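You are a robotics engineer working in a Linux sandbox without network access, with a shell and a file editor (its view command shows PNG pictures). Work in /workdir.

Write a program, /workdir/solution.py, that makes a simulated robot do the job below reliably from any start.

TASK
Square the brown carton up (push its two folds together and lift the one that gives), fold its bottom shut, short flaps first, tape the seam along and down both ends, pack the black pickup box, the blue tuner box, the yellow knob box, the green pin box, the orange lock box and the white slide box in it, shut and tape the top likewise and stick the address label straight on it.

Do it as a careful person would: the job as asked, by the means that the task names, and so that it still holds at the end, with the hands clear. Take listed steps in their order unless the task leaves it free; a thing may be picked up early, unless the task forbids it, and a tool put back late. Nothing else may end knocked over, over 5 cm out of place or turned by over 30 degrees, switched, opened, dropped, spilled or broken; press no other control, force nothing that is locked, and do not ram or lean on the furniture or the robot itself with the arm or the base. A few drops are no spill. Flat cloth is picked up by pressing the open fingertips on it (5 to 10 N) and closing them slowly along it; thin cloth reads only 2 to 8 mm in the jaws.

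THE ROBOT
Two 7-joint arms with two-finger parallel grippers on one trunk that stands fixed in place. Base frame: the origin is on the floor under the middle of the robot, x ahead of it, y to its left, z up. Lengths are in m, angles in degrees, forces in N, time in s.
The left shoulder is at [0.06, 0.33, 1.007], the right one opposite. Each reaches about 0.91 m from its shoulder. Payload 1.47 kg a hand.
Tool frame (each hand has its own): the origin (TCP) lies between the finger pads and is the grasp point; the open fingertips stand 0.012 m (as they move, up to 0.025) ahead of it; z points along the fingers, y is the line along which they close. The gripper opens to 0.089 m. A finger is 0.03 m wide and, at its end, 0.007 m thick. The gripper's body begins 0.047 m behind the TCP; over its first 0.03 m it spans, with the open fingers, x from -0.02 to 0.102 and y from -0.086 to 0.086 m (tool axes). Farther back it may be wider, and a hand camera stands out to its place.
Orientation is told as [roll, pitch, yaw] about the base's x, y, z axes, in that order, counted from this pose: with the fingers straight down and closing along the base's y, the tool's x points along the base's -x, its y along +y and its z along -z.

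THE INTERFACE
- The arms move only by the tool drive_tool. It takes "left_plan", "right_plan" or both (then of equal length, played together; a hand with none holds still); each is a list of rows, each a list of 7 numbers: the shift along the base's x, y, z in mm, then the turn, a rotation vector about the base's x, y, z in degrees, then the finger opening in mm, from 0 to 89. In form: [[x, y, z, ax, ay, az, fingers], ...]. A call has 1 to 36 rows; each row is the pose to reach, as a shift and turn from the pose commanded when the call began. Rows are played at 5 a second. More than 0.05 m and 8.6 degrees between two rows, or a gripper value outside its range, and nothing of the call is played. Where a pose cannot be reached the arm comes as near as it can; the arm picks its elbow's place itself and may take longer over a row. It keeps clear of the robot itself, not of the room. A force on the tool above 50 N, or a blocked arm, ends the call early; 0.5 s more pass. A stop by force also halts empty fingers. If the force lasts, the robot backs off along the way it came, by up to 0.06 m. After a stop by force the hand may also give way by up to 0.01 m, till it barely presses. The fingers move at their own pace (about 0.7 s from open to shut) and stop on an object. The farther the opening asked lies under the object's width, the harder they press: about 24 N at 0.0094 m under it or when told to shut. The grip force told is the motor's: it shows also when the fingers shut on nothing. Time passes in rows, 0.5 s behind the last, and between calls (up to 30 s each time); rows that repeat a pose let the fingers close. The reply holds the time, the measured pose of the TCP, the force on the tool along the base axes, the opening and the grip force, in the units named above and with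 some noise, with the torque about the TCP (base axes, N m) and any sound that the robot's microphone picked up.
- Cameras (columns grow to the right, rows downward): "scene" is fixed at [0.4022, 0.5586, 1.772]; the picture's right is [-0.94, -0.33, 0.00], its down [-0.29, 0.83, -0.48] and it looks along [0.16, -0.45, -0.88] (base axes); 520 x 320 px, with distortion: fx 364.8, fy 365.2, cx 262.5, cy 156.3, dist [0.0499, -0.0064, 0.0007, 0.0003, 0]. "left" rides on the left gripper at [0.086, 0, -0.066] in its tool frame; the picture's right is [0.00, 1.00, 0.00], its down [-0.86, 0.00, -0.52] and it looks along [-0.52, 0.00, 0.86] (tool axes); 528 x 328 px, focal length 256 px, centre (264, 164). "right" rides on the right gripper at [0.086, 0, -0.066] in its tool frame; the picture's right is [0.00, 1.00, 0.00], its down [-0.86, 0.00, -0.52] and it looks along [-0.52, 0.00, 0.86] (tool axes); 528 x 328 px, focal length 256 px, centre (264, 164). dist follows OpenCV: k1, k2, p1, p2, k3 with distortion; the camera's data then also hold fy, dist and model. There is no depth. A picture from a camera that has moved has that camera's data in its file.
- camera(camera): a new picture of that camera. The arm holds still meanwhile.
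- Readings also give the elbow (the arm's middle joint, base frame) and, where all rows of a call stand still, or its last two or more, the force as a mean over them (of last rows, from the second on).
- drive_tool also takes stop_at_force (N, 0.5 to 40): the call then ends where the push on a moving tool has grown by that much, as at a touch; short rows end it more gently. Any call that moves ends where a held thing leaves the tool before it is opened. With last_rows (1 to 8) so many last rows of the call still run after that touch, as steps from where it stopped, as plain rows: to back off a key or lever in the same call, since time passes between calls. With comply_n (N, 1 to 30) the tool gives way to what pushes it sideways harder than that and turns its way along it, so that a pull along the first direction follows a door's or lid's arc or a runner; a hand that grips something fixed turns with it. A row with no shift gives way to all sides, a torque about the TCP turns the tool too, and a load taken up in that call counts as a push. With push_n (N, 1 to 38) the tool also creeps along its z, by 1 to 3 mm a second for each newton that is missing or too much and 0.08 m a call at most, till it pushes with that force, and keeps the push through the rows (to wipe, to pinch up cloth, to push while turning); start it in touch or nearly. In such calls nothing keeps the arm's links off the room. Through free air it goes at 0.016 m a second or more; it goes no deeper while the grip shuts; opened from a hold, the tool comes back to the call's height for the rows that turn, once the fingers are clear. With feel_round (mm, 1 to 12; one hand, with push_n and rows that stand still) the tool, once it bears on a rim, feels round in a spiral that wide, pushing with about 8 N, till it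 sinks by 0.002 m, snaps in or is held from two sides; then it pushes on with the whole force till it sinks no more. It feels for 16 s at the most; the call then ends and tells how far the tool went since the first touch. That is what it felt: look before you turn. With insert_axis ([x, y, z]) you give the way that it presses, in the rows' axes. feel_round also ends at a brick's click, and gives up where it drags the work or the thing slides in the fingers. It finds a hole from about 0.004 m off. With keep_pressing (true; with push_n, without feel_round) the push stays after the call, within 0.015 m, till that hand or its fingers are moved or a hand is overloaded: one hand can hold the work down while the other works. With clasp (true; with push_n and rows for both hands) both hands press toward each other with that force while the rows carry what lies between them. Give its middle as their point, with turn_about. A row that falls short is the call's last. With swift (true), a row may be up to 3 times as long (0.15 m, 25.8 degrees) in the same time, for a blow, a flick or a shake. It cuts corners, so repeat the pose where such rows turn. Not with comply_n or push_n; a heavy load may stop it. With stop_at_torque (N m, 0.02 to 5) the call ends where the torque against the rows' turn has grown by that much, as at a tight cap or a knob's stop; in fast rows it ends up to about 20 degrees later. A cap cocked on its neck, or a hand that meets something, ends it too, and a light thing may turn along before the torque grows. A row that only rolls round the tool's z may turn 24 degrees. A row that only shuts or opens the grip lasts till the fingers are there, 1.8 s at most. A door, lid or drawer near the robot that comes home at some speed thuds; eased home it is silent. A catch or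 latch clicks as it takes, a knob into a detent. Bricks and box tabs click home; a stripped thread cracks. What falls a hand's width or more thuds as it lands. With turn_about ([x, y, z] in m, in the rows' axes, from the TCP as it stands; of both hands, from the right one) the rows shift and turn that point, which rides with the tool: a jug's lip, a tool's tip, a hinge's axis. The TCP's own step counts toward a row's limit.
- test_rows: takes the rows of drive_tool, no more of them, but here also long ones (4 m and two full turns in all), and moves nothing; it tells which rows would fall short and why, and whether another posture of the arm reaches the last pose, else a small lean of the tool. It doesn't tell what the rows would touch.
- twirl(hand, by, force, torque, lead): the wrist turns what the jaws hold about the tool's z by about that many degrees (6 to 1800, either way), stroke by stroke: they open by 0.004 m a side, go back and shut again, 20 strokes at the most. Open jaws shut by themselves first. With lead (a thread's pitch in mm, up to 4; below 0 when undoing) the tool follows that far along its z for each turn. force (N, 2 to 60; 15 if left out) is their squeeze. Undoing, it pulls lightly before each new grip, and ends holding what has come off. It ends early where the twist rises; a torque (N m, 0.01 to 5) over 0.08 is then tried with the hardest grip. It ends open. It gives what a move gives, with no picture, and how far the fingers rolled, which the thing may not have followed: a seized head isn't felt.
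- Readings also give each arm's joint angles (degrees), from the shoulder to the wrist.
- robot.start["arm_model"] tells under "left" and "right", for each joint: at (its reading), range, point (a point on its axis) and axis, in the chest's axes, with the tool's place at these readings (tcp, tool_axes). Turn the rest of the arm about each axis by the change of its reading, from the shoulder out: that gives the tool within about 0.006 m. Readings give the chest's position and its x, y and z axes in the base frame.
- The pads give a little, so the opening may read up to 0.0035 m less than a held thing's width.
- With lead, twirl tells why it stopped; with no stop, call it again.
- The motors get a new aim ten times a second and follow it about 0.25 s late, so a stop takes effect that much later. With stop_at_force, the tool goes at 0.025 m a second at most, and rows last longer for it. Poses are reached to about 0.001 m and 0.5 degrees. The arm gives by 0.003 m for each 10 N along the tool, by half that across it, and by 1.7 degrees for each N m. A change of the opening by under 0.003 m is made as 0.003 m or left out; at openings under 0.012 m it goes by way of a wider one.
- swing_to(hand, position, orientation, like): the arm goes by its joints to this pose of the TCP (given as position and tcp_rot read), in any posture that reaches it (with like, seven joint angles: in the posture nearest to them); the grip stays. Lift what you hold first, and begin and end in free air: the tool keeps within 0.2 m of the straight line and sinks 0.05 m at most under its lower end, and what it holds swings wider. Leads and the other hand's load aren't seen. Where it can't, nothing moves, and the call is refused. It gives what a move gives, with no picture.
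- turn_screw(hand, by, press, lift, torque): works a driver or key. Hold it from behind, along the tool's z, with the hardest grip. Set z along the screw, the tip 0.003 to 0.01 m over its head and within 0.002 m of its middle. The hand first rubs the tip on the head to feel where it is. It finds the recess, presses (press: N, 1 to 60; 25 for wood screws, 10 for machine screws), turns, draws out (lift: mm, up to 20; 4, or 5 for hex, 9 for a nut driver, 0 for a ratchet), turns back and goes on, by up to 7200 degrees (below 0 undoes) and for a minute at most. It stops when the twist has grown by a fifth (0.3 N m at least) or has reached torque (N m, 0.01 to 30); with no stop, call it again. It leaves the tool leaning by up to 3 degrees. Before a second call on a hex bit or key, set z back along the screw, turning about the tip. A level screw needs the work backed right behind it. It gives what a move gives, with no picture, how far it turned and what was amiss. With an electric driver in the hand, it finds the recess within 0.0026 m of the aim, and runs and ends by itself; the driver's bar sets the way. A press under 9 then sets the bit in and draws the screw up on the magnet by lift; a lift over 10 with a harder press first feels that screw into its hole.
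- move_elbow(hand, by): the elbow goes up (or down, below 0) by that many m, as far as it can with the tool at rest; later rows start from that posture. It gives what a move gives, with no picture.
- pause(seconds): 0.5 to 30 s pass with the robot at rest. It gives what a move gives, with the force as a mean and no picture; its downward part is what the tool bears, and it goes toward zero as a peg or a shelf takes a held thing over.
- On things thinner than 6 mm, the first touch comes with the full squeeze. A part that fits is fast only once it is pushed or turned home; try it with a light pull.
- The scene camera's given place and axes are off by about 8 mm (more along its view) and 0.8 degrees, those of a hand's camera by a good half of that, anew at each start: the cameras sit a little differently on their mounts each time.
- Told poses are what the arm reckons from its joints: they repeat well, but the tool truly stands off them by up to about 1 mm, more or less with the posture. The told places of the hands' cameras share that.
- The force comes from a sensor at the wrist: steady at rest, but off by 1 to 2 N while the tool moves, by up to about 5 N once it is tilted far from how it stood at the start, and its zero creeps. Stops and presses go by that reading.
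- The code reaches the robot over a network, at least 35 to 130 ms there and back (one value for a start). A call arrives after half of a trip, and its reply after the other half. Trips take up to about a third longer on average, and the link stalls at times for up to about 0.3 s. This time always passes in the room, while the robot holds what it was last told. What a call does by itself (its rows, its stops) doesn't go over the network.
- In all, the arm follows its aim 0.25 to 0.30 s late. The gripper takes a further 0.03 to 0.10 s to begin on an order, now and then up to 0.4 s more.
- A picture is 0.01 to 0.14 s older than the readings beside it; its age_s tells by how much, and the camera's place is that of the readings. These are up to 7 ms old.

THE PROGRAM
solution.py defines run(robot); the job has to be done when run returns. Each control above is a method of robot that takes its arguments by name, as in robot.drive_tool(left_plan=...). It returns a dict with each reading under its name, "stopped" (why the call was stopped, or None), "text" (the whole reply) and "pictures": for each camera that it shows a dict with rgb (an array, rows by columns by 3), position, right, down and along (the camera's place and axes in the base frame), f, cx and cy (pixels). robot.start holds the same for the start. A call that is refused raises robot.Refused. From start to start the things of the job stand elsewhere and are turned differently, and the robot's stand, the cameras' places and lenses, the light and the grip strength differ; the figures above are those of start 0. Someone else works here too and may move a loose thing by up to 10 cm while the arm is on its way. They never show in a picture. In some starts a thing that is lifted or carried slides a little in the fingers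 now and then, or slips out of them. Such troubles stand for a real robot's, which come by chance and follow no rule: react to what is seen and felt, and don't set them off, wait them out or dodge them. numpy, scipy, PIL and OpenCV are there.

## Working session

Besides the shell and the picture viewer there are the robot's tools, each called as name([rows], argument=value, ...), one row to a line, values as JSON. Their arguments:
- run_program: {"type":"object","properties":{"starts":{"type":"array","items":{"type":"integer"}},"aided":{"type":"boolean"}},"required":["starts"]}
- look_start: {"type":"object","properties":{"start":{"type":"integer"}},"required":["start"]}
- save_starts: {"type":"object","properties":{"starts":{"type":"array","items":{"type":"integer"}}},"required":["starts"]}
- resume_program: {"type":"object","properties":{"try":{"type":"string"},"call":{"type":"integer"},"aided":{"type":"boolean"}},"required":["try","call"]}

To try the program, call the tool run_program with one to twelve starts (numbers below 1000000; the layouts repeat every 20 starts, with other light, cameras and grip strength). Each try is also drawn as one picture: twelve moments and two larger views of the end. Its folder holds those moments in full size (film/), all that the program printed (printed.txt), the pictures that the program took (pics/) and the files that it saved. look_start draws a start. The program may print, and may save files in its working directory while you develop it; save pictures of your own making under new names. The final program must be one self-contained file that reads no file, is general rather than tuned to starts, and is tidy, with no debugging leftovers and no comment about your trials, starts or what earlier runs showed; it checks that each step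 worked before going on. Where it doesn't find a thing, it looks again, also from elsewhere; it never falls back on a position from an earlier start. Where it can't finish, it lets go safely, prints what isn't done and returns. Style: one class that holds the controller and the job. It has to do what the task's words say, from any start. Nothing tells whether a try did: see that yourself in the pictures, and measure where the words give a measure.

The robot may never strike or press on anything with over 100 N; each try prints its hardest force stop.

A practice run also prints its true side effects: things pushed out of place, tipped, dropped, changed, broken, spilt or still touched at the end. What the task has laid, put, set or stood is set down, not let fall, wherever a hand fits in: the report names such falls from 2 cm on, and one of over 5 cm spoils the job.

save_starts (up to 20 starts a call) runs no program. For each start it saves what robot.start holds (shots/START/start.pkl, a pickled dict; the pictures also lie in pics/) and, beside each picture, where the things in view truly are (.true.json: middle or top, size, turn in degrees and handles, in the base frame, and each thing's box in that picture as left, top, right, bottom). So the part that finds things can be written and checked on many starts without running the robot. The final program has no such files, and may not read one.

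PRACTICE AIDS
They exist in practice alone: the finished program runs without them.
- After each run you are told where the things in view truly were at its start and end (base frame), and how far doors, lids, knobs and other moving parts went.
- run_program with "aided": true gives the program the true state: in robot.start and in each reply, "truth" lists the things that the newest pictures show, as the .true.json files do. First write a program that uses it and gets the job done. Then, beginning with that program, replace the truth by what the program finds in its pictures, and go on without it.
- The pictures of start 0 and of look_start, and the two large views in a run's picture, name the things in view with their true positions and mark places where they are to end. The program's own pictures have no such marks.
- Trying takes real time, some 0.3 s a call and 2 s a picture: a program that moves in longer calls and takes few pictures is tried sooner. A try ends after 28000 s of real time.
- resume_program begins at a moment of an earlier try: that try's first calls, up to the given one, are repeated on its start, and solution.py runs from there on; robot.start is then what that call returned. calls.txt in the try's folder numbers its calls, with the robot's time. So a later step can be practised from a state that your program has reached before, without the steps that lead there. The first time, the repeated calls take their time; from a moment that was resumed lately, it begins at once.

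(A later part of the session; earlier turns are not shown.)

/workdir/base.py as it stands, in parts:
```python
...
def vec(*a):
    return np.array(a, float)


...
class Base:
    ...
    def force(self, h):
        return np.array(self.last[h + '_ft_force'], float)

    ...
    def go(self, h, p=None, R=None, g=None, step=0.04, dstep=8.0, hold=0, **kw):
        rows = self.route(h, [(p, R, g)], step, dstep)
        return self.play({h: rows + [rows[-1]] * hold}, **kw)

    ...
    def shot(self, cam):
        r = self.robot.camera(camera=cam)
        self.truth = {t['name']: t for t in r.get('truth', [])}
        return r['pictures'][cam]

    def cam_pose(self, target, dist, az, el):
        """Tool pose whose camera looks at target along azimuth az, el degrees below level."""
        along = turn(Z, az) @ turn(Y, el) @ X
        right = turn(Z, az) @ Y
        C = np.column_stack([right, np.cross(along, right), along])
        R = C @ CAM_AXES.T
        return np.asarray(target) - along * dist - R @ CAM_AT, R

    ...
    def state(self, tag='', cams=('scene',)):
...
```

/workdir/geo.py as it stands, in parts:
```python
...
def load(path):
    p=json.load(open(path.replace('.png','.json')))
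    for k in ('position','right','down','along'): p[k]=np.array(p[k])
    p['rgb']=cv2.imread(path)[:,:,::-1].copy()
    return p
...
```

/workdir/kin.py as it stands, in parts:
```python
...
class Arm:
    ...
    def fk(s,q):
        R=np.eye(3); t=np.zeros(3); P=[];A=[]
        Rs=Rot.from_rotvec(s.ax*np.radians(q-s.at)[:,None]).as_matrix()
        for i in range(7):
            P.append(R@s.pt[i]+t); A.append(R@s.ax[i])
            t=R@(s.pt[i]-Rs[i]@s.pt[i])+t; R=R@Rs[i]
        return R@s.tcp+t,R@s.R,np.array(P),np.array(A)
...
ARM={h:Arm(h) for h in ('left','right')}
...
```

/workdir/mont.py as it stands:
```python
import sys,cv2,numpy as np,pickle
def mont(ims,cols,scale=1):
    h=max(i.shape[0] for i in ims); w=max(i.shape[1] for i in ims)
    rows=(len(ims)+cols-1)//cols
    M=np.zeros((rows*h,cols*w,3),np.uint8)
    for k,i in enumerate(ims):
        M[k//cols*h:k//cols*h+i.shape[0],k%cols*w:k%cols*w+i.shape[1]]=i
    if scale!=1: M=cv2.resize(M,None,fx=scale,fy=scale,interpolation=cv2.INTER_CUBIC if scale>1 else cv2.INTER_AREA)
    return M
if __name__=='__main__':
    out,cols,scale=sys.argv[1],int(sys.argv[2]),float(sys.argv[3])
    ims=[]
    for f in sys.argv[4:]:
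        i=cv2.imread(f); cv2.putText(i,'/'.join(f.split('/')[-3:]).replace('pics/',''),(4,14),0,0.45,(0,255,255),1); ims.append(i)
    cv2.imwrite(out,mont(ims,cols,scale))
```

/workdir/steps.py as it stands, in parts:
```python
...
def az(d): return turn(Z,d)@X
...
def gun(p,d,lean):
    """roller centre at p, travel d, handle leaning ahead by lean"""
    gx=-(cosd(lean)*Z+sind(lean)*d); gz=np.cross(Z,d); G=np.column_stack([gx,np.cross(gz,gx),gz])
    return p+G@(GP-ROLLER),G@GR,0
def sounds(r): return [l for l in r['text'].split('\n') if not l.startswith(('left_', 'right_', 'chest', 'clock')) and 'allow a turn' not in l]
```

View /workdir/v/m.png

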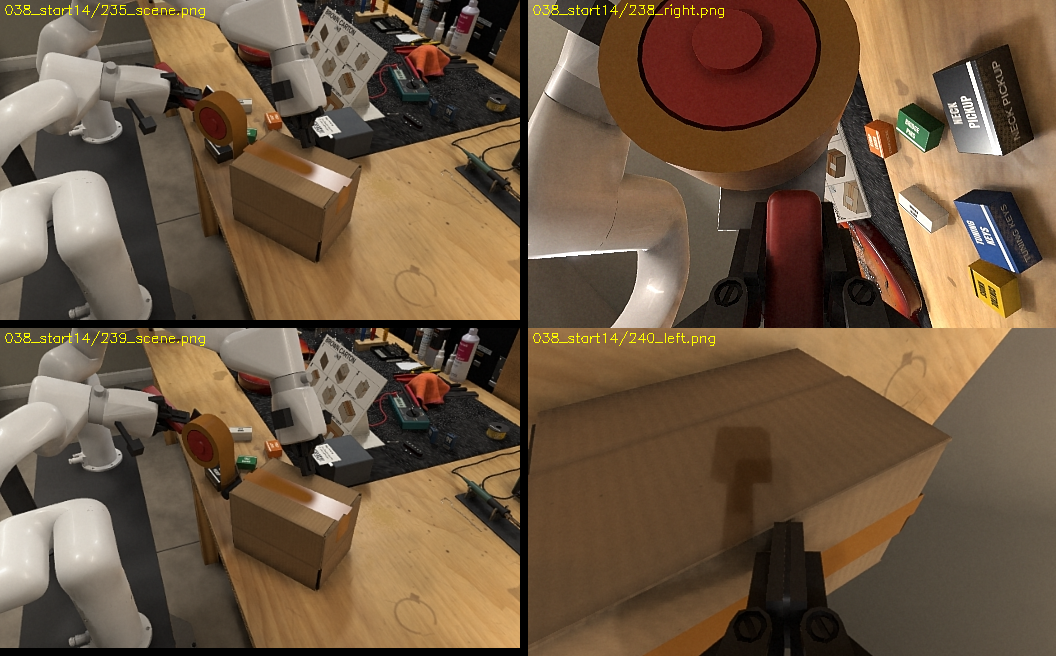

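```bash
cd /workdir; cat > solution.py <<'EOF'
import sys; sys.path.insert(0,'/workdir')
from steps import *
def run(robot):
    b=Base(robot); b.g['right']=0; b.g['left']=0
    C=vec(0.451,-0.307,1.0135); u=az(-54); a=np.cross(Z,u)
    d=-u; E=C+u*0.109; F=C-u*0.109
    def rep(t):
        r=b.last; print(t,'R',np.round([b.force('right')@u,b.force('right')@a,b.force('right')[2]],1),'T',round(np.array(r['right_torque'])@a,2),'w',r['right_grip_width'],'L',r['left_ft_force'],sounds(r))
    for s in (0.011,0.009):
        b.go('right',*gun(F+d*s-Z*0.002,d,65),step=0.004,dstep=3,hold=2); rep(s)
    for z in (0.015,0.03,0.045,0.06,0.075):
        b.go('right',*gun(F+d*0.009-Z*z,d,65),step=0.005,hold=1); rep(z)
    for l,s in ((50,0.012),(40,0.013),(30,0.016),(20,0.02)):
        b.go('right',*gun(F+d*s-Z*0.07,d,l),step=0.005,dstep=3,hold=1); rep(l)
    b.go('right',*gun(F+d*0.06-Z*0.06,d,20),step=0.005,dstep=3,hold=1); rep('off')
    b.go('right',*gun(F+d*0.06+Z*0.03+a*-0.15,d,0),step=0.02,dstep=5)
    b.go('left',b.p['left']+Z*0.06)
    b.go('left',*b.cam_pose(F-Z*0.02,0.25,-55,45)); b.state('',('scene','left'))
EOF
```

```text
(no output)
```

resume_program(try="runs/038_start14", call=181, aided=true)

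```text
start 14: the program ran to its end; ended at 302 s after 17 calls; force stops 0; side effects: sh gun is still touched; picture: runs/039_start14/film.png
truly, at the start (base frame, m): brown carton middle [0.464, -0.237, 0.852], turned -79.0 degrees; black pickup box middle [0.36, -0.028, 0.866], turned -79.0 degrees; brown carton inside top [0.425, -0.244, 0.923], turned -79.0 degrees; blue tuner box middle [0.362, 0.112, 0.865], turned -70.0 degrees; yellow knob box middle [0.375, 0.217, 0.863], turned 93.0 degrees; green pin box middle [0.451, 0.009, 0.861], turned 152.0 degrees; orange lock box middle [0.543, 0.042, 0.863], turned -96.0 degrees; white slide box middle [0.478, 0.148, 0.865], turned 162.0 degrees; address label middle [0.62, -0.111, 0.932], turned -90.0 degrees; brown carton left bottom flap middle [0.381, -0.217, 0.858], turned to 0.0 degrees (shut 90.0, open 0.0); brown carton front bottom flap middle [0.384, -0.252, 0.852], turned to 0.0 degrees (shut 90.0, open 0.0); brown carton left wall middle [0.457, -0.203, 0.858], turned to 2.0 degrees (shut 90.0, open 0.0); brown carton back bottom flap middle [0.41, -0.39, 0.861], turned to 0.0 degrees (shut 90.0, open 0.0); brown carton left top flap middle [0.533, -0.188, 0.858], turned to 0.0 degrees (shut 90.0, open 0.0); brown carton back wall middle [0.49, -0.375, 0.861], turned to 178.0 degrees (shut 90.0, open 0.0); brown carton right bottom flap middle [0.42, -0.423, 0.854], turned to -0.0 degrees (shut 90.0, open 0.0)
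truly, at the end (base frame, m): brown carton middle [0.398, -0.356, 0.966], turned -50.0 degrees; black pickup box middle [0.36, -0.028, 0.866], turned -79.0 degrees; brown carton inside top [0.453, -0.31, 1.006], turned -50.0 degrees; blue tuner box middle [0.362, 0.112, 0.865], turned -70.0 degrees; yellow knob box middle [0.375, 0.217, 0.863], turned 93.0 degrees; green pin box middle [0.451, 0.009, 0.861], turned 152.0 degrees; orange lock box middle [0.543, 0.042, 0.863], turned -96.0 degrees; white slide box middle [0.478, 0.148, 0.865], turned 162.0 degrees; address label middle [0.62, -0.111, 0.932], turned -90.0 degrees; red tape gun middle [0.259, -0.297, 1.184], turned -156.0 degrees; brown carton left bottom flap middle [0.408, -0.259, 1.007], turned to 91.5 degrees (shut 90.0, open 0.0); brown carton left wall middle [0.386, -0.231, 0.966], turned to 87.3 degrees (shut 90.0, open 0.0); brown carton front bottom flap middle [0.426, -0.333, 1.012], turned to 90.3 degrees (shut 90.0, open 0.0); brown carton back bottom flap middle [0.485, -0.292, 1.012], turned to 90.1 degrees (shut 90.0, open 0.0); brown carton left top flap middle [0.386, -0.231, 0.889], turned to 0.0 degrees (shut 90.0, open 0.0); brown carton back wall middle [0.512, -0.269, 0.966], turned to 92.7 degrees (shut 90.0, open 0.0)
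truly, parts that move: brown carton left bottom flap turns from 90 (shut) to 0 (open) degrees: 0 at the start, 0 to 91.5 on the way, 91.5 at the end; brown carton front bottom flap turns from 90 (shut) to 0 (open) degrees: 0 at the start, 0 to 90.4 on the way, 90.3 at the end; brown carton left wall turns from 90 (shut) to 0 (open) degrees: 2 at the start, 2 to 87.3 on the way, 87.3 at the end; brown carton back bottom flap turns from 90 (shut) to 0 (open) degrees: 0 at the start, 0 to 90.3 on the way, 90.1 at the end; brown carton left top flap turns from 90 (shut) to 0 (open) degrees: 0 at the start, 0 to 0 on the way, 0 at the end; brown carton back wall turns from 90 (shut) to 0 (open) degrees: 178 at the start, 92.7 to 178 on the way, 92.7 at the end; brown carton right bottom flap turns from 90 (shut) to 0 (open) degrees: -0 at the start, -0 to 90.3 on the way, 90 at the end
0.011 R [-0.3  1.1 -4.4] T 0.31 w 0.0221 L [-0.3, 0.0, 10.0] []
0.009 R [-3.2  1.4 -3.4] T 0.62 w 0.0221 L [-0.2, -0.3, 9.9] []
0.015 R [-2.9  1.3 -4.1] T 0.6 w 0.0221 L [-0.1, -0.1, 9.9] []
0.03 R [-3.2  1.4 -4. ] T 0.6 w 0.0221 L [0.0, -0.2, 9.9] []
0.045 R [-3.3  0.9 -3.7] T 0.63 w 0.0221 L [0.1, -0.2, 9.9] []
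0.06 R [-3.   1.3 -3.9] T 0.65 w 0.0221 L [0.0, -0.2, 9.9] []
0.075 R [-3.1  1.2 -3.6] T 0.62 w 0.0221 L [0.1, -0.3, 9.7] []
50 R [-0.1  0.9 -4.3] T 0.28 w 0.0221 L [0.0, -0.1, 10.0] []
40 R [-2.9  1.  -3.2] T 0.39 w 0.0221 L [0.1, -0.3, 10.0] []
30 R [-10.   -0.4   1.4] T 0.7 w 0.0221 L [2.8, -3.0, 9.0] []
20 R [-11.6  -0.3   7. ] T 0.81 w 0.0225 L [3.6, -2.8, 9.0] []
off R [-0.3  0.7 -4.4] T 0.15 w 0.0221 L [2.4, -1.2, 9.6] []
<> t=301.9 carton [0.398, -0.356, 0.966] yaw -50.0 tilt 90 | lbf=92 lw=87 fbf=90 bbf=90 ltf=0 bw=93
```

```bash
cd /workdir; python mont.py v/m.png 2 1 $(ls runs/039_start14/pics/*.png | tail -2)
```

```text
(no output)
```

View /workdir/v/m.png

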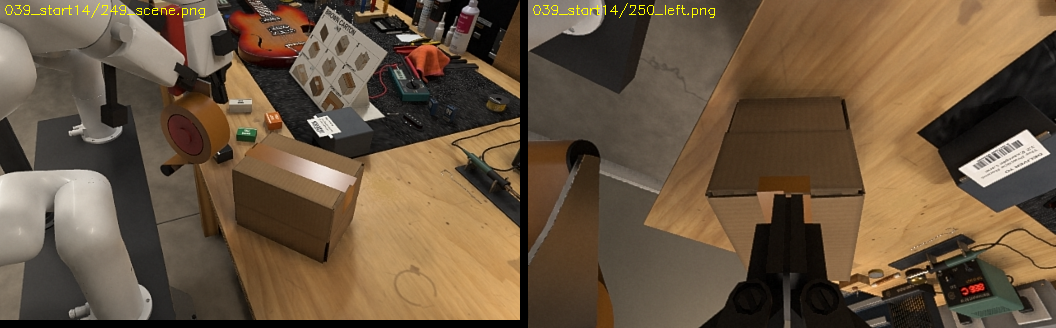

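```bash
cd /workdir; cat > solution.py <<'EOF'
import sys; sys.path.insert(0,'/workdir')
from steps import *
def run(robot):
    b=Base(robot); b.g['right']=0; b.g['left']=0
    C=vec(0.451,-0.307,1.0135); u=az(-54); a=np.cross(Z,u)
    d=-u; E=C+u*0.109; F=C-u*0.109
    def rep(t):
        r=b.last; print(t,'R',np.round([b.force('right')@u,b.force('right')@a,b.force('right')[2]],1),'L',r['left_ft_force'],sounds(r))
    b.go('left',b.p['left']-Z*0.006,step=0.003)
    for l,s in ((65,0.0075),(65,0.006),(85,0.008),(85,0.006)):
        b.go('right',*gun(F+d*0.02-Z*0.002,d,l),step=0.01,dstep=4)
        b.go('right',*gun(F+d*s-Z*0.002,d,l),step=0.004,hold=1); rep((l,s))
        b.go('right',*gun(F+d*s-Z*0.06,d,l),step=0.005,hold=1); rep('  down')
        b.go('right',*gun(F+d*0.02-Z*0.06,d,l),step=0.005)
        if 'rip' in b.last['text']: print('rip off')
    b.go('right',*gun(F+d*0.06+Z*0.03+a*-0.15,d,0),step=0.02,dstep=5)
    b.go('left',b.p['left']+Z*0.06)
    b.go('left',*b.cam_pose(F-Z*0.02,0.25,-55,45)); b.state('',('left',))
EOF
```

```text
(no output)
```

resume_program(try="runs/038_start14", call=181, aided=true)

```text
start 14: the program ran to its end; ended at 313 s after 21 calls; force stops 0; side effects: sh gun is still touched; picture: runs/040_start14/film.png
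truly, at the start (base frame, m): brown carton middle [0.464, -0.237, 0.852], turned -79.0 degrees; black pickup box middle [0.36, -0.028, 0.866], turned -79.0 degrees; brown carton inside top [0.425, -0.244, 0.923], turned -79.0 degrees; blue tuner box middle [0.362, 0.112, 0.865], turned -70.0 degrees; yellow knob box middle [0.375, 0.217, 0.863], turned 93.0 degrees; green pin box middle [0.451, 0.009, 0.861], turned 152.0 degrees; orange lock box middle [0.543, 0.042, 0.863], turned -96.0 degrees; white slide box middle [0.478, 0.148, 0.865], turned 162.0 degrees; address label middle [0.62, -0.111, 0.932], turned -90.0 degrees; brown carton left bottom flap middle [0.381, -0.217, 0.858], turned to 0.0 degrees (shut 90.0, open 0.0); brown carton front bottom flap middle [0.384, -0.252, 0.852], turned to 0.0 degrees (shut 90.0, open 0.0); brown carton left wall middle [0.457, -0.203, 0.858], turned to 2.0 degrees (shut 90.0, open 0.0); brown carton back bottom flap middle [0.41, -0.39, 0.861], turned to 0.0 degrees (shut 90.0, open 0.0); brown carton left top flap middle [0.533, -0.188, 0.858], turned to 0.0 degrees (shut 90.0, open 0.0); brown carton back wall middle [0.49, -0.375, 0.861], turned to 178.0 degrees (shut 90.0, open 0.0); brown carton right bottom flap middle [0.42, -0.423, 0.854], turned to -0.0 degrees (shut 90.0, open 0.0)
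truly, at the end (base frame, m): brown carton middle [0.392, -0.348, 0.966], turned -53.0 degrees; black pickup box middle [0.36, -0.028, 0.866], turned -79.0 degrees; brown carton inside top [0.449, -0.304, 1.006], turned -53.0 degrees; blue tuner box middle [0.362, 0.112, 0.865], turned -70.0 degrees; yellow knob box middle [0.375, 0.217, 0.863], turned 93.0 degrees; green pin box middle [0.451, 0.009, 0.861], turned 152.0 degrees; orange lock box middle [0.543, 0.042, 0.863], turned -96.0 degrees; white slide box middle [0.478, 0.148, 0.865], turned 162.0 degrees; address label middle [0.62, -0.111, 0.932], turned -90.0 degrees; red tape gun middle [0.26, -0.297, 1.185], turned -155.0 degrees; brown carton left bottom flap middle [0.407, -0.251, 1.007], turned to 91.5 degrees (shut 90.0, open 0.0); brown carton left wall middle [0.386, -0.222, 0.966], turned to 87.3 degrees (shut 90.0, open 0.0); brown carton front bottom flap middle [0.42, -0.326, 1.012], turned to 90.2 degrees (shut 90.0, open 0.0); brown carton back bottom flap middle [0.482, -0.288, 1.012], turned to 90.0 degrees (shut 90.0, open 0.0); brown carton left top flap middle [0.386, -0.222, 0.889], turned to 0.0 degrees (shut 90.0, open 0.0); brown carton back wall middle [0.51, -0.266, 0.966], turned to 92.7 degrees (shut 90.0, open 0.0)
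truly, parts that move: brown carton left bottom flap turns from 90 (shut) to 0 (open) degrees: 0 at the start, 0 to 91.5 on the way, 91.5 at the end; brown carton front bottom flap turns from 90 (shut) to 0 (open) degrees: 0 at the start, 0 to 90.4 on the way, 90.2 at the end; brown carton left wall turns from 90 (shut) to 0 (open) degrees: 2 at the start, 2 to 87.3 on the way, 87.3 at the end; brown carton back bottom flap turns from 90 (shut) to 0 (open) degrees: 0 at the start, 0 to 90.3 on the way, 90 at the end; brown carton left top flap turns from 90 (shut) to 0 (open) degrees: 0 at the start, 0 to 0 on the way, 0 at the end; brown carton back wall turns from 90 (shut) to 0 (open) degrees: 178 at the start, 92.7 to 178 on the way, 92.7 at the end; brown carton right bottom flap turns from 90 (shut) to 0 (open) degrees: -0 at the start, -0 to 90.3 on the way, 89.9 at the end
(65, 0.0075) R [-3.2  1.4 -3.6] L [-1.4, 1.6, 15.5] []
  down R [-3.   1.  -4.2] L [-1.5, 1.3, 15.4] ['heard: rip']
rip off
(65, 0.006) R [-5.1  1.2 -3.8] L [-1.0, 0.9, 15.3] ['heard: rip']
  down R [-3.7  1.4 -3.6] L [-1.0, 0.6, 15.5] ['heard: rip']
rip off
(85, 0.008) R [-4.3  1.  -3.9] L [-0.6, 0.4, 15.2] ['heard: rip']
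  down R [-4.   1.3 -3.8] L [-0.8, 0.2, 15.2] ['heard: rip']
rip off
(85, 0.006) R [-6.5  1.  -3.8] L [0.5, -1.3, 15.0] ['heard: rip']
  down R [-5.1  1.3 -3.5] L [0.3, -1.4, 15.0] ['heard: rip']
rip off
<> t=313.1 carton [0.392, -0.348, 0.966] yaw -53.0 tilt 90 | lbf=92 lw=87 fbf=90 bbf=90 ltf=0 bw=93
```

```bash
cd /workdir; cp $(ls runs/040_start14/pics/*left.png | tail -1) v/m.png; ls runs/040_start14/film; python mont.py v/m.png 2 1 $(ls runs/040_start14/pics/*left.png | tail -1) $(ls runs/040_start14/film/* | tail -3)
```

```text
00_263s.png
01_263s.png
02_278s.png
03_278s.png
04_278s.png
05_294s.png
06_294s.png
07_313s.png
08_313s.png
09_313s.png
10_313s.png
11_313s.png
```

View /workdir/v/m.png

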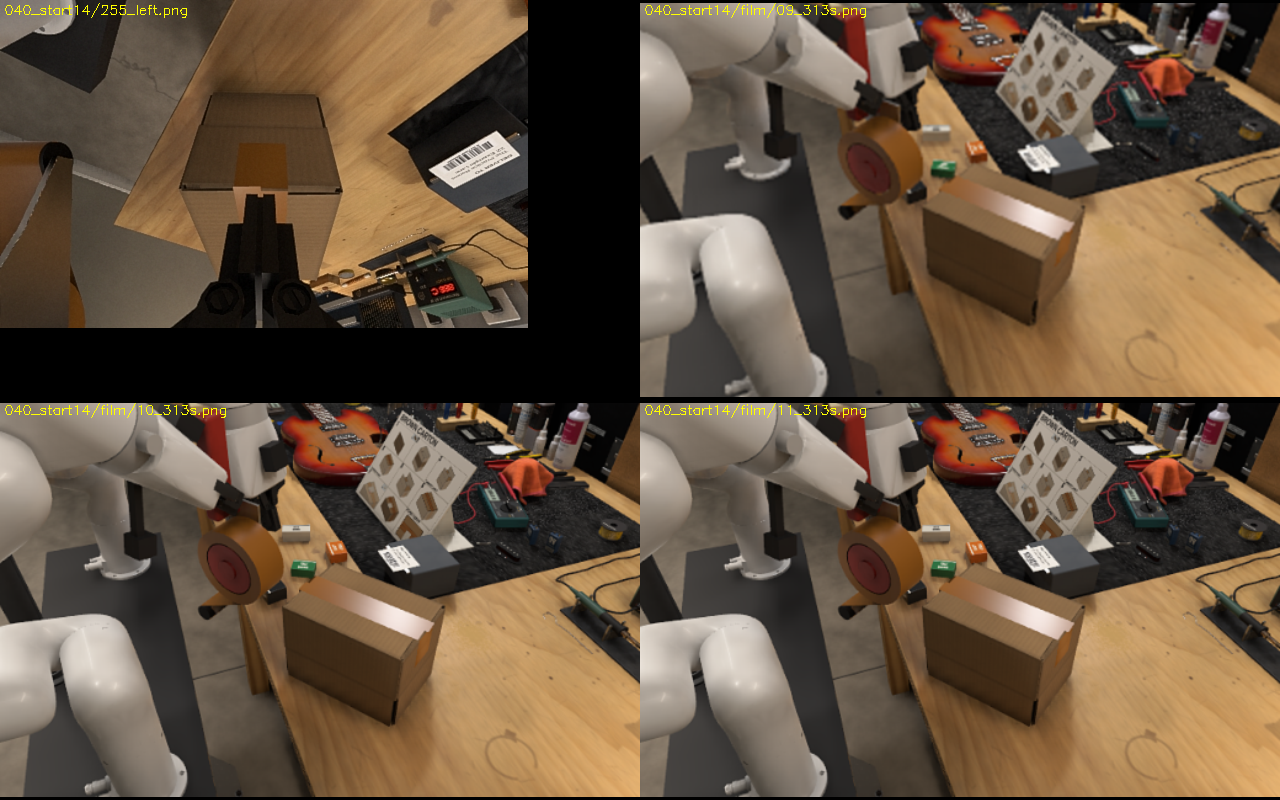

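```bash
cd /workdir; cat > solution.py <<'EOF'
import sys; sys.path.insert(0,'/workdir')
from steps import *
def run(robot):
    b=Base(robot); b.g['right']=0; b.g['left']=40
    C=vec(0.449,-0.305,1.0135); u=az(-55); a=np.cross(Z,u)
    d=-u; E=C+u*0.109
    def rep(t):
        r=b.last; print(t,round(b.force('right')[2]+4.2,1),sounds(r))
    def go(s,z,st=0.004,hold=1): b.go('right',*gun(E+d*s+Z*z,d,0),step=st,hold=hold); rep((s,z))
    b.go('left',b.p['left']+Z*0.04,step=0.01); b.go('left',b.p['left']-u*0.15+Z*0.05)
    go(0.063,0.009); go(0.063,0.013); go(0.063,0.02); go(0.063,0.04); go(0.063,0.08); b.state('',('scene','left'))
    go(0.063,0.013); go(0.063,0.0105); go(0.09,0.0105); b.shot('scene'); go(0.09,0.0095); go(0.12,0.0095); b.shot('scene'); go(0.12,0.008); go(0.125,0.008); go(0.13,0.008);go(0.135,0.008);go(0.14,0.008);go(0.145,0.008);go(0.15,0.008);go(0.155,0.008); go(0.11,0.008);go(0.11,0.04); b.state('',('scene',))
EOF
```

```text
(no output)
```

resume_program(try="runs/036_start14", call=164, aided=true)

```text
start 14: the program ran to its end; ended at 283 s after 27 calls; force stops 0; side effects: sh gun is still touched; picture: runs/041_start14/film.png
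truly, at the start (base frame, m): brown carton middle [0.464, -0.237, 0.852], turned -79.0 degrees; black pickup box middle [0.36, -0.028, 0.866], turned -79.0 degrees; brown carton inside top [0.425, -0.244, 0.923], turned -79.0 degrees; blue tuner box middle [0.362, 0.112, 0.865], turned -70.0 degrees; yellow knob box middle [0.375, 0.217, 0.863], turned 93.0 degrees; green pin box middle [0.451, 0.009, 0.861], turned 152.0 degrees; orange lock box middle [0.543, 0.042, 0.863], turned -96.0 degrees; white slide box middle [0.478, 0.148, 0.865], turned 162.0 degrees; address label middle [0.62, -0.111, 0.932], turned -90.0 degrees; brown carton left bottom flap middle [0.381, -0.217, 0.858], turned to 0.0 degrees (shut 90.0, open 0.0); brown carton front bottom flap middle [0.384, -0.252, 0.852], turned to 0.0 degrees (shut 90.0, open 0.0); brown carton left wall middle [0.457, -0.203, 0.858], turned to 2.0 degrees (shut 90.0, open 0.0); brown carton back bottom flap middle [0.41, -0.39, 0.861], turned to 0.0 degrees (shut 90.0, open 0.0); brown carton left top flap middle [0.533, -0.188, 0.858], turned to 0.0 degrees (shut 90.0, open 0.0); brown carton back wall middle [0.49, -0.375, 0.861], turned to 178.0 degrees (shut 90.0, open 0.0); brown carton right bottom flap middle [0.42, -0.423, 0.854], turned to -0.0 degrees (shut 90.0, open 0.0)
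truly, at the end (base frame, m): brown carton middle [0.389, -0.343, 0.966], turned -55.0 degrees; black pickup box middle [0.36, -0.028, 0.866], turned -79.0 degrees; brown carton inside top [0.447, -0.302, 1.006], turned -55.0 degrees; blue tuner box middle [0.362, 0.112, 0.865], turned -70.0 degrees; yellow knob box middle [0.375, 0.217, 0.863], turned 93.0 degrees; green pin box middle [0.451, 0.009, 0.861], turned 152.0 degrees; orange lock box middle [0.543, 0.042, 0.863], turned -96.0 degrees; white slide box middle [0.478, 0.148, 0.865], turned 162.0 degrees; address label middle [0.62, -0.111, 0.932], turned -90.0 degrees; red tape gun middle [0.477, -0.341, 1.19], turned -177.0 degrees; brown carton left bottom flap middle [0.407, -0.247, 1.007], turned to 91.5 degrees (shut 90.0, open 0.0); brown carton left wall middle [0.388, -0.217, 0.966], turned to 87.2 degrees (shut 90.0, open 0.0); brown carton back bottom flap middle [0.481, -0.286, 1.012], turned to 90.3 degrees (shut 90.0, open 0.0); brown carton front bottom flap middle [0.418, -0.323, 1.012], turned to 90.4 degrees (shut 90.0, open 0.0); brown carton right bottom flap middle [0.492, -0.362, 1.008], turned to 90.3 degrees (shut 90.0, open 0.0); brown carton left top flap middle [0.388, -0.217, 0.889], turned to 0.0 degrees (shut 90.0, open 0.0)
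truly, parts that move: brown carton left bottom flap turns from 90 (shut) to 0 (open) degrees: 0 at the start, 0 to 91.6 on the way, 91.5 at the end; brown carton front bottom flap turns from 90 (shut) to 0 (open) degrees: 0 at the start, 0 to 90.4 on the way, 90.4 at the end; brown carton left wall turns from 90 (shut) to 0 (open) degrees: 2 at the start, 2 to 87.2 on the way, 87.2 at the end; brown carton back bottom flap turns from 90 (shut) to 0 (open) degrees: 0 at the start, 0 to 90.3 on the way, 90.3 at the end; brown carton left top flap turns from 90 (shut) to 0 (open) degrees: 0 at the start, 0 to 0 on the way, 0 at the end; brown carton back wall turns from 90 (shut) to 0 (open) degrees: 178 at the start, 92.8 to 178 on the way, 92.8 at the end; brown carton right bottom flap turns from 90 (shut) to 0 (open) degrees: -0 at the start, -0 to 90.3 on the way, 90.3 at the end; brown carton front top flap turns from 90 (shut) to 0 (open) degrees: 1.5 at the start, 1.5 to 1.5 on the way, 1.5 at the end
(0.063, 0.009) 11.9 []
(0.063, 0.013) 7.2 []
(0.063, 0.02) -0.4 []
(0.063, 0.04) -0.4 []
(0.063, 0.08) -0.2 []
<> t=255.9 carton [0.389, -0.343, 0.966] yaw -55.0 tilt 90 | lbf=92 lw=87 fbf=90 bbf=90 rbf=90 bw=93 ltf=0
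(0.063, 0.013) 6.2 []
(0.063, 0.0105) 9.3 []
(0.09, 0.0105) 9.2 ['heard: rip']
(0.09, 0.0095) 10.6 []
(0.12, 0.0095) 10.4 ['heard: rip']
(0.12, 0.008) 12.9 []
(0.125, 0.008) 12.9 []
(0.13, 0.008) 12.7 ['heard: rip']
(0.135, 0.008) 12.9 []
(0.14, 0.008) 13.3 []
(0.145, 0.008) 12.8 []
(0.15, 0.008) 12.7 ['heard: rip']
(0.155, 0.008) 13.4 []
(0.11, 0.008) 12.5 ['heard: rip']
(0.11, 0.04) -0.2 []
<> t=283.1 carton [0.389, -0.343, 0.966] yaw -55.0 tilt 90 | lbf=92 lw=87 bbf=90 fbf=90 rbf=90 ltf=0
```

```bash
cd /workdir
python - <<'EOF'
import json,glob,numpy as np
for s in range(20):
    T={}
    for f in glob.glob(f'shots/{s}/**/*.true.json',recursive=True):
        j=json.load(open(f)); 
        for t in (j if isinstance(j,list) else j.get('things',j.get('truth',[]))): T[t['name']]=t
    L=np.array(T['address label']['centre'][:2]) if 'address label' in T else None
    o=f"{s:2d} L={L} "
    for n in T:
        if n.endswith(' box'):
            c=np.array(T[n]['centre'][:2]); o+=f"{n[:3]}({(c-L)[0]*1000:4.0f},{(c-L)[1]*1000:3.0f} dl{np.hypot(c[0]-.06,c[1]-.33):.2f} dr{np.hypot(c[0]-.06,c[1]+.33):.2f}) " if L is not None else ''
    c=T.get('brown carton')
    if c and L is not None: o+=f"C{np.round((np.array(c['centre'][:2])-L)*1000)} {c['yaw']}"
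    print(o)
EOF
```

```text
 0 L=[0.72  0.039] bla(-251,216 dl0.42 dr0.71) blu(-253,344 dl0.41 dr0.82) yel(-100,295 dl0.56 dr0.87) gre(-118,190 dl0.55 dr0.78) ora( -99,119 dl0.59 dr0.74) whi(-188, 83 dl0.52 dr0.65) C[-203. -119.] -62.0
 1 L=[ 0.77  -0.061] bla(-103,310 dl0.61 dr0.84) blu(-206,313 dl0.51 dr0.77) yel(-260, 69 dl0.55 dr0.56) gre(-291,298 dl0.43 dr0.71) ora(-139, 76 dl0.65 dr0.67) whi(-176,173 dl0.58 dr0.69) C[-185. -119.] -55.0
 2 L=[ 0.72  -0.011] bla(-288,112 dl0.44 dr0.57) blu(-246,280 dl0.42 dr0.73) yel(-172, 91 dl0.55 dr0.64) gre( -97, 57 dl0.63 dr0.68) ora(-150,297 dl0.51 dr0.80) whi(-111,204 dl0.57 dr0.76) C[-165.  -99.] -90.0
 3 L=[0.77  0.039] bla(-264, 94 dl0.49 dr0.64) blu(-257,240 dl0.46 dr0.76) yel(-152,181 dl0.57 dr0.78) gre( -96,311 dl0.61 dr0.92) ora( -96, 85 dl0.65 dr0.76) whi(-180, 53 dl0.58 dr0.68) C[-197. -142.] -73.0
 4 L=[ 0.62  -0.111] bla(-243,221 dl0.39 dr0.54) blu( -87,101 dl0.58 dr0.57) yel(-187,121 dl0.49 dr0.50) gre(-267,108 dl0.44 dr0.44) ora(-212,322 dl0.37 dr0.64) whi(-115,326 dl0.46 dr0.70) C[-205. -107.] -70.0
 5 L=[ 0.82  -0.061] bla(-278,111 dl0.56 dr0.61) blu(-183,123 dl0.64 dr0.70) yel(-233,358 dl0.53 dr0.82) gre(-247,206 dl0.55 dr0.70) ora( -89,169 dl0.71 dr0.80) whi(-138,302 dl0.63 dr0.84) C[-165. -119.] -87.0
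 6 L=[ 0.82  -0.011] bla(-259, 97 dl0.56 dr0.65) blu(-263,192 dl0.52 dr0.71) yel(-174,112 dl0.63 dr0.73) gre(-162,194 dl0.62 dr0.79) ora( -83,178 dl0.70 dr0.84) whi(-177,307 dl0.58 dr0.86) C[-166. -127.] -74.0
 7 L=[ 0.62  -0.061] bla(-197,304 dl0.37 dr0.68) blu(-186, 66 dl0.50 dr0.50) yel( -97, 74 dl0.56 dr0.58) gre(-165,235 dl0.42 dr0.64) ora(-229,172 dl0.40 dr0.55) whi( -84,205 dl0.51 dr0.67) C[-225. -130.] -87.0
 8 L=[ 0.77  -0.011] bla(-265, 90 dl0.51 dr0.60) blu(-252,205 dl0.48 dr0.70) yel(-181, 40 dl0.61 dr0.64) gre( -97,114 dl0.65 dr0.75) ora(-136,281 dl0.58 dr0.83) whi( -94,201 dl0.63 dr0.81) C[-194. -120.] -90.0
 9 L=[ 0.82  -0.061] bla(-274,122 dl0.56 dr0.62) blu(-195,270 dl0.58 dr0.78) yel(-180,135 dl0.63 dr0.71) gre( -83,158 dl0.72 dr0.80) ora( -83, 56 dl0.76 dr0.75) whi( -76,301 dl0.69 dr0.89) C[-202.  -97.] -90.0
10 L=[ 0.67  -0.061] bla(-250,106 dl0.46 dr0.52) blu(-262,230 dl0.38 dr0.61) yel(-164,139 dl0.51 dr0.60) gre(-178,229 dl0.46 dr0.66) ora( -98, 42 dl0.62 dr0.60) whi( -74,133 dl0.59 dr0.67) C[-165.  -99.] -90.0
11 L=[ 0.77  -0.161] bla(-237, 82 dl0.63 dr0.54) blu(-240,202 dl0.55 dr0.60) yel(-117, 59 dl0.73 dr0.64) gre(-214,307 dl0.53 dr0.69) ora(-128,292 dl0.62 dr0.74) whi( -86,175 dl0.70 dr0.71) C[-161. -146.] -73.0
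12 L=[ 0.77  -0.161] bla(-251, 74 dl0.62 dr0.52) blu(-272,202 dl0.52 dr0.57) yel(-173, 54 dl0.69 dr0.58) gre(-121,252 dl0.64 dr0.72) ora( -82, 99 dl0.74 dr0.68) whi(-158,168 dl0.64 dr0.65) C[-176. -136.] -81.0
13 L=[ 0.67  -0.111] bla(-177, 89 dl0.56 dr0.53) blu(-222,234 dl0.44 dr0.60) yel( -83, 94 dl0.63 dr0.61) gre(-278, 73 dl0.50 dr0.44) ora( -89,167 dl0.59 dr0.65) whi(-148,281 dl0.49 dr0.68) C[-185. -116.] -86.0
14 L=[ 0.62  -0.111] bla(-260, 83 dl0.47 dr0.43) blu(-258,223 dl0.37 dr0.54) yel(-245,328 dl0.33 dr0.63) gre(-169,120 dl0.51 dr0.52) ora( -77,153 dl0.56 dr0.61) whi(-142,259 dl0.46 dr0.63) C[-156. -126.] -79.0
15 L=[ 0.72  -0.111] bla(-256,130 dl0.51 dr0.53) blu(-213,238 dl0.49 dr0.64) yel( -96,273 dl0.59 dr0.75) gre(-102,196 dl0.61 dr0.70) ora( -93, 96 dl0.66 dr0.65) whi(-169, 92 dl0.60 dr0.58) C[-169. -115.] -83.0
16 L=[ 0.67  -0.011] bla(-274,129 dl0.40 dr0.56) blu(-264,272 dl0.35 dr0.68) yel(-184,165 dl0.46 dr0.64) gre(-152,298 dl0.46 dr0.77) ora( -84, 80 dl0.59 dr0.66) whi( -67,214 dl0.56 dr0.76) C[-198.  -72.] -88.0
17 L=[ 0.67  -0.111] bla(-259,171 dl0.44 dr0.52) blu(-107,291 dl0.52 dr0.72) yel(-218,313 dl0.41 dr0.66) gre( -70,195 dl0.59 dr0.68) ora( -88,114 dl0.62 dr0.62) whi(-284,296 dl0.36 dr0.61) C[-211.  -56.] -75.0
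18 L=[ 0.72  -0.061] bla(-269, 94 dl0.49 dr0.53) blu(-254,305 dl0.42 dr0.70) yel(-172, 91 dl0.57 dr0.61) gre( -79,291 dl0.59 dr0.81) ora(-169,240 dl0.51 dr0.71) whi(-254,171 dl0.46 dr0.60) C[-165.  -99.] -90.0
19 L=[ 0.62  -0.011] bla(-253,123 dl0.38 dr0.54) blu(-222,330 dl0.34 dr0.73) yel(-100, 91 dl0.52 dr0.62) gre(-246,212 dl0.34 dr0.62) ora( -93,302 dl0.47 dr0.78) whi( -78,173 dl0.51 dr0.69) C[-188.  -94.] -68.0
```

```bash
cd /workdir; python - <<'EOF'
from kin import *
np.set_printoptions(precision=3,suppress=True,linewidth=150)
for h in ('left','right'):
    A=ARM[h]; print(h); print(A.rng.T); p,R,P,AX=A.fk(np.zeros(7)); print(np.c_[P,AX]); print(p,R.ravel())
A=ARM['right']
for q4 in (0,30,60,90,120,140,150,160,170):
    p,R,P,AX=A.fk(np.array([0,0,0,q4,0,0,0.])); print(q4,round(np.linalg.norm(P[5]-P[1]),3),end='; ')
EOF
cat runs/023_start14/solution.py; cat runs/029_start14/solution.py
```

```text
left
[[-175. -116. -175.   -3. -175.  -95. -175.]
 [ 175.  118.  175.  181.  175.  178.  175.]]
[[ 0.06   0.33   1.007  0.     0.    -1.   ]
 [ 0.06   0.33   1.007 -0.     1.     0.   ]
 [ 0.06   0.33   1.3   -0.     0.    -1.   ]
 [ 0.113  0.33   1.3   -0.     1.     0.   ]
 [ 0.035  0.33   1.642  0.    -0.    -1.   ]
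 [ 0.035  0.33   1.642  0.     1.    -0.   ]
 [-0.041  0.33   1.739 -0.    -0.    -1.   ]]
[-0.041  0.33   1.889] [-1. -0.  0.  0. -1.  0.  0.  0.  1.]
right
[[-175. -116. -175.   -3. -175.  -95. -175.]
 [ 175.  118.  175.  181.  175.  178.  175.]]
[[ 0.06  -0.33   1.007  0.     0.     1.   ]
 [ 0.06  -0.33   1.007  0.     1.     0.   ]
 [ 0.06  -0.33   1.3   -0.    -0.     1.   ]
 [ 0.113 -0.33   1.3    0.     1.     0.   ]
 [ 0.035 -0.33   1.642 -0.    -0.     1.   ]
 [ 0.035 -0.33   1.642  0.     1.     0.   ]
 [-0.041 -0.33   1.739 -0.     0.     1.   ]]
[-0.041 -0.33   1.889] [-1. -0. -0.  0. -1.  0. -0.  0.  1.]
0 0.636; 30 0.648; 60 0.615; 90 0.542; 120 0.431; 140 0.342; 150 0.293; 160 0.243; 170 0.191; import sys; sys.path.insert(0,'/workdir')
from steps import *
def run(robot):
    b=Base(robot)
    b.go('right',(0.3,-0.75,1.15))
    c=vec(0.463,-0.239,0.852); u=az(-79); a=np.cross(Z,u); th=42.5
    e=cosd(th)*u+sind(th)*Z
    f=c+0.14*e-a*0.08
    psi=30; sl=0.045; sr=0.05
    z=cosd(psi)*a+sind(psi)*u; R=frame(z,u)
    p=f-u*sl-a*0.02
    b.via('left',[(p-z*0.08+Z*0.08,None,50),(p-z*0.08+Z*0.03,R,50),(p-z*0.06,R,50)])
    b.go('left',p,step=0.02); b.go('left',g=0,hold=2)
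    mid=c+0.07*e; P0=b.now('left')
    C=vec(0.47,-0.29,TOP+0.1135); u2=az(-55); a2=np.cross(Z,u2)
    yaw=-55+79
    b.go('left',p+Z*0.07)
    rows=[about(P0,mid,turn(Z,yaw*t)@turn(u,-90*t if np.dot(turn(u,90)@a,Z)>0 else 90*t),Z*0.07+(C+Z*0.02-mid-Z*0.07)*t) for t in np.linspace(0,1,16)[1:]]
    b.play({'left':rows}); T=b.state('up')
    th=46
    E=lambda t: cosd(t)*u2+sind(t)*a2
    mid=b.p['left']+sl*u2-0.07*E(th)
    RR=frame(-cosd(20)*Z-sind(20)*u2,u2); RL=b.R['left']
    front=lambda t: mid-0.07*E(t)+sr*u2
    back=lambda t: mid+0.07*E(t)-sl*u2
    b.via('right',[(front(th)-RR[:,2]*0.08+u2*0.05,turn(Z,-150)@DOWN,40),(front(th)-RR[:,2]*0.06,RR),(front(th),)]); b.go('right',g=0,hold=2); b.show('pinch2')
    for t0,t1 in ((th,90),(90,120),(120,135),(135,148),(148,90)):
        ts=np.linspace(t0,t1,int(abs(t1-t0)/5)+2)[1:]
        b.play({'right':[(front(t),RR,0) for t in ts],'left':[(back(t),RL,0) for t in ts]}); b.brief('shear %d'%t1); b.state('')
    b.go('right',g=40,hold=2); b.go('right',b.p['right']-RR[:,2]*0.08); b.state('free')
import sys; sys.path.insert(0,'/workdir')
from steps import *
def run(robot):
    b=Base(robot)
    pl,pr=vec(0.409,-0.206,1.008),vec(0.529,-0.383,1.008)
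    C=(pl+pr)/2; u=unit((pr-pl)*[1,1,0]); H=np.linalg.norm(pr-pl)/2
    def fin(sg,phi,up=0):
        i=u*sg; R=frame(sind(20)*i-cosd(20)*Z,u)
        w=sind(phi)*i+cosd(phi)*Z; n=-cosd(phi)*i+sind(phi)*Z
        r=np.interp(phi,[0,90],[0.045,0.036])
        return C-i*H+w*r+n*(0.002+0.015*abs(sind(phi-70)))-R[:,2]*tip(0)+Z*up,R,0
    def arc(t0,t1,hold=0):
        ts=list(np.linspace(t0,t1,int(abs(t1-t0)/10)+2)[1:])+[t1]*hold
        b.play({'left':[fin(1,t) for t in ts],'right':[fin(-1,t) for t in ts]}); b.brief('flap %d'%t1); b.state('',('left',))
    b.last=robot.pause(seconds=10); b.brief('10')
    b.last=robot.pause(seconds=20); b.brief('30')
    arc(135,60); arc(60,150,2); arc(150,165,2); arc(165,60)
```

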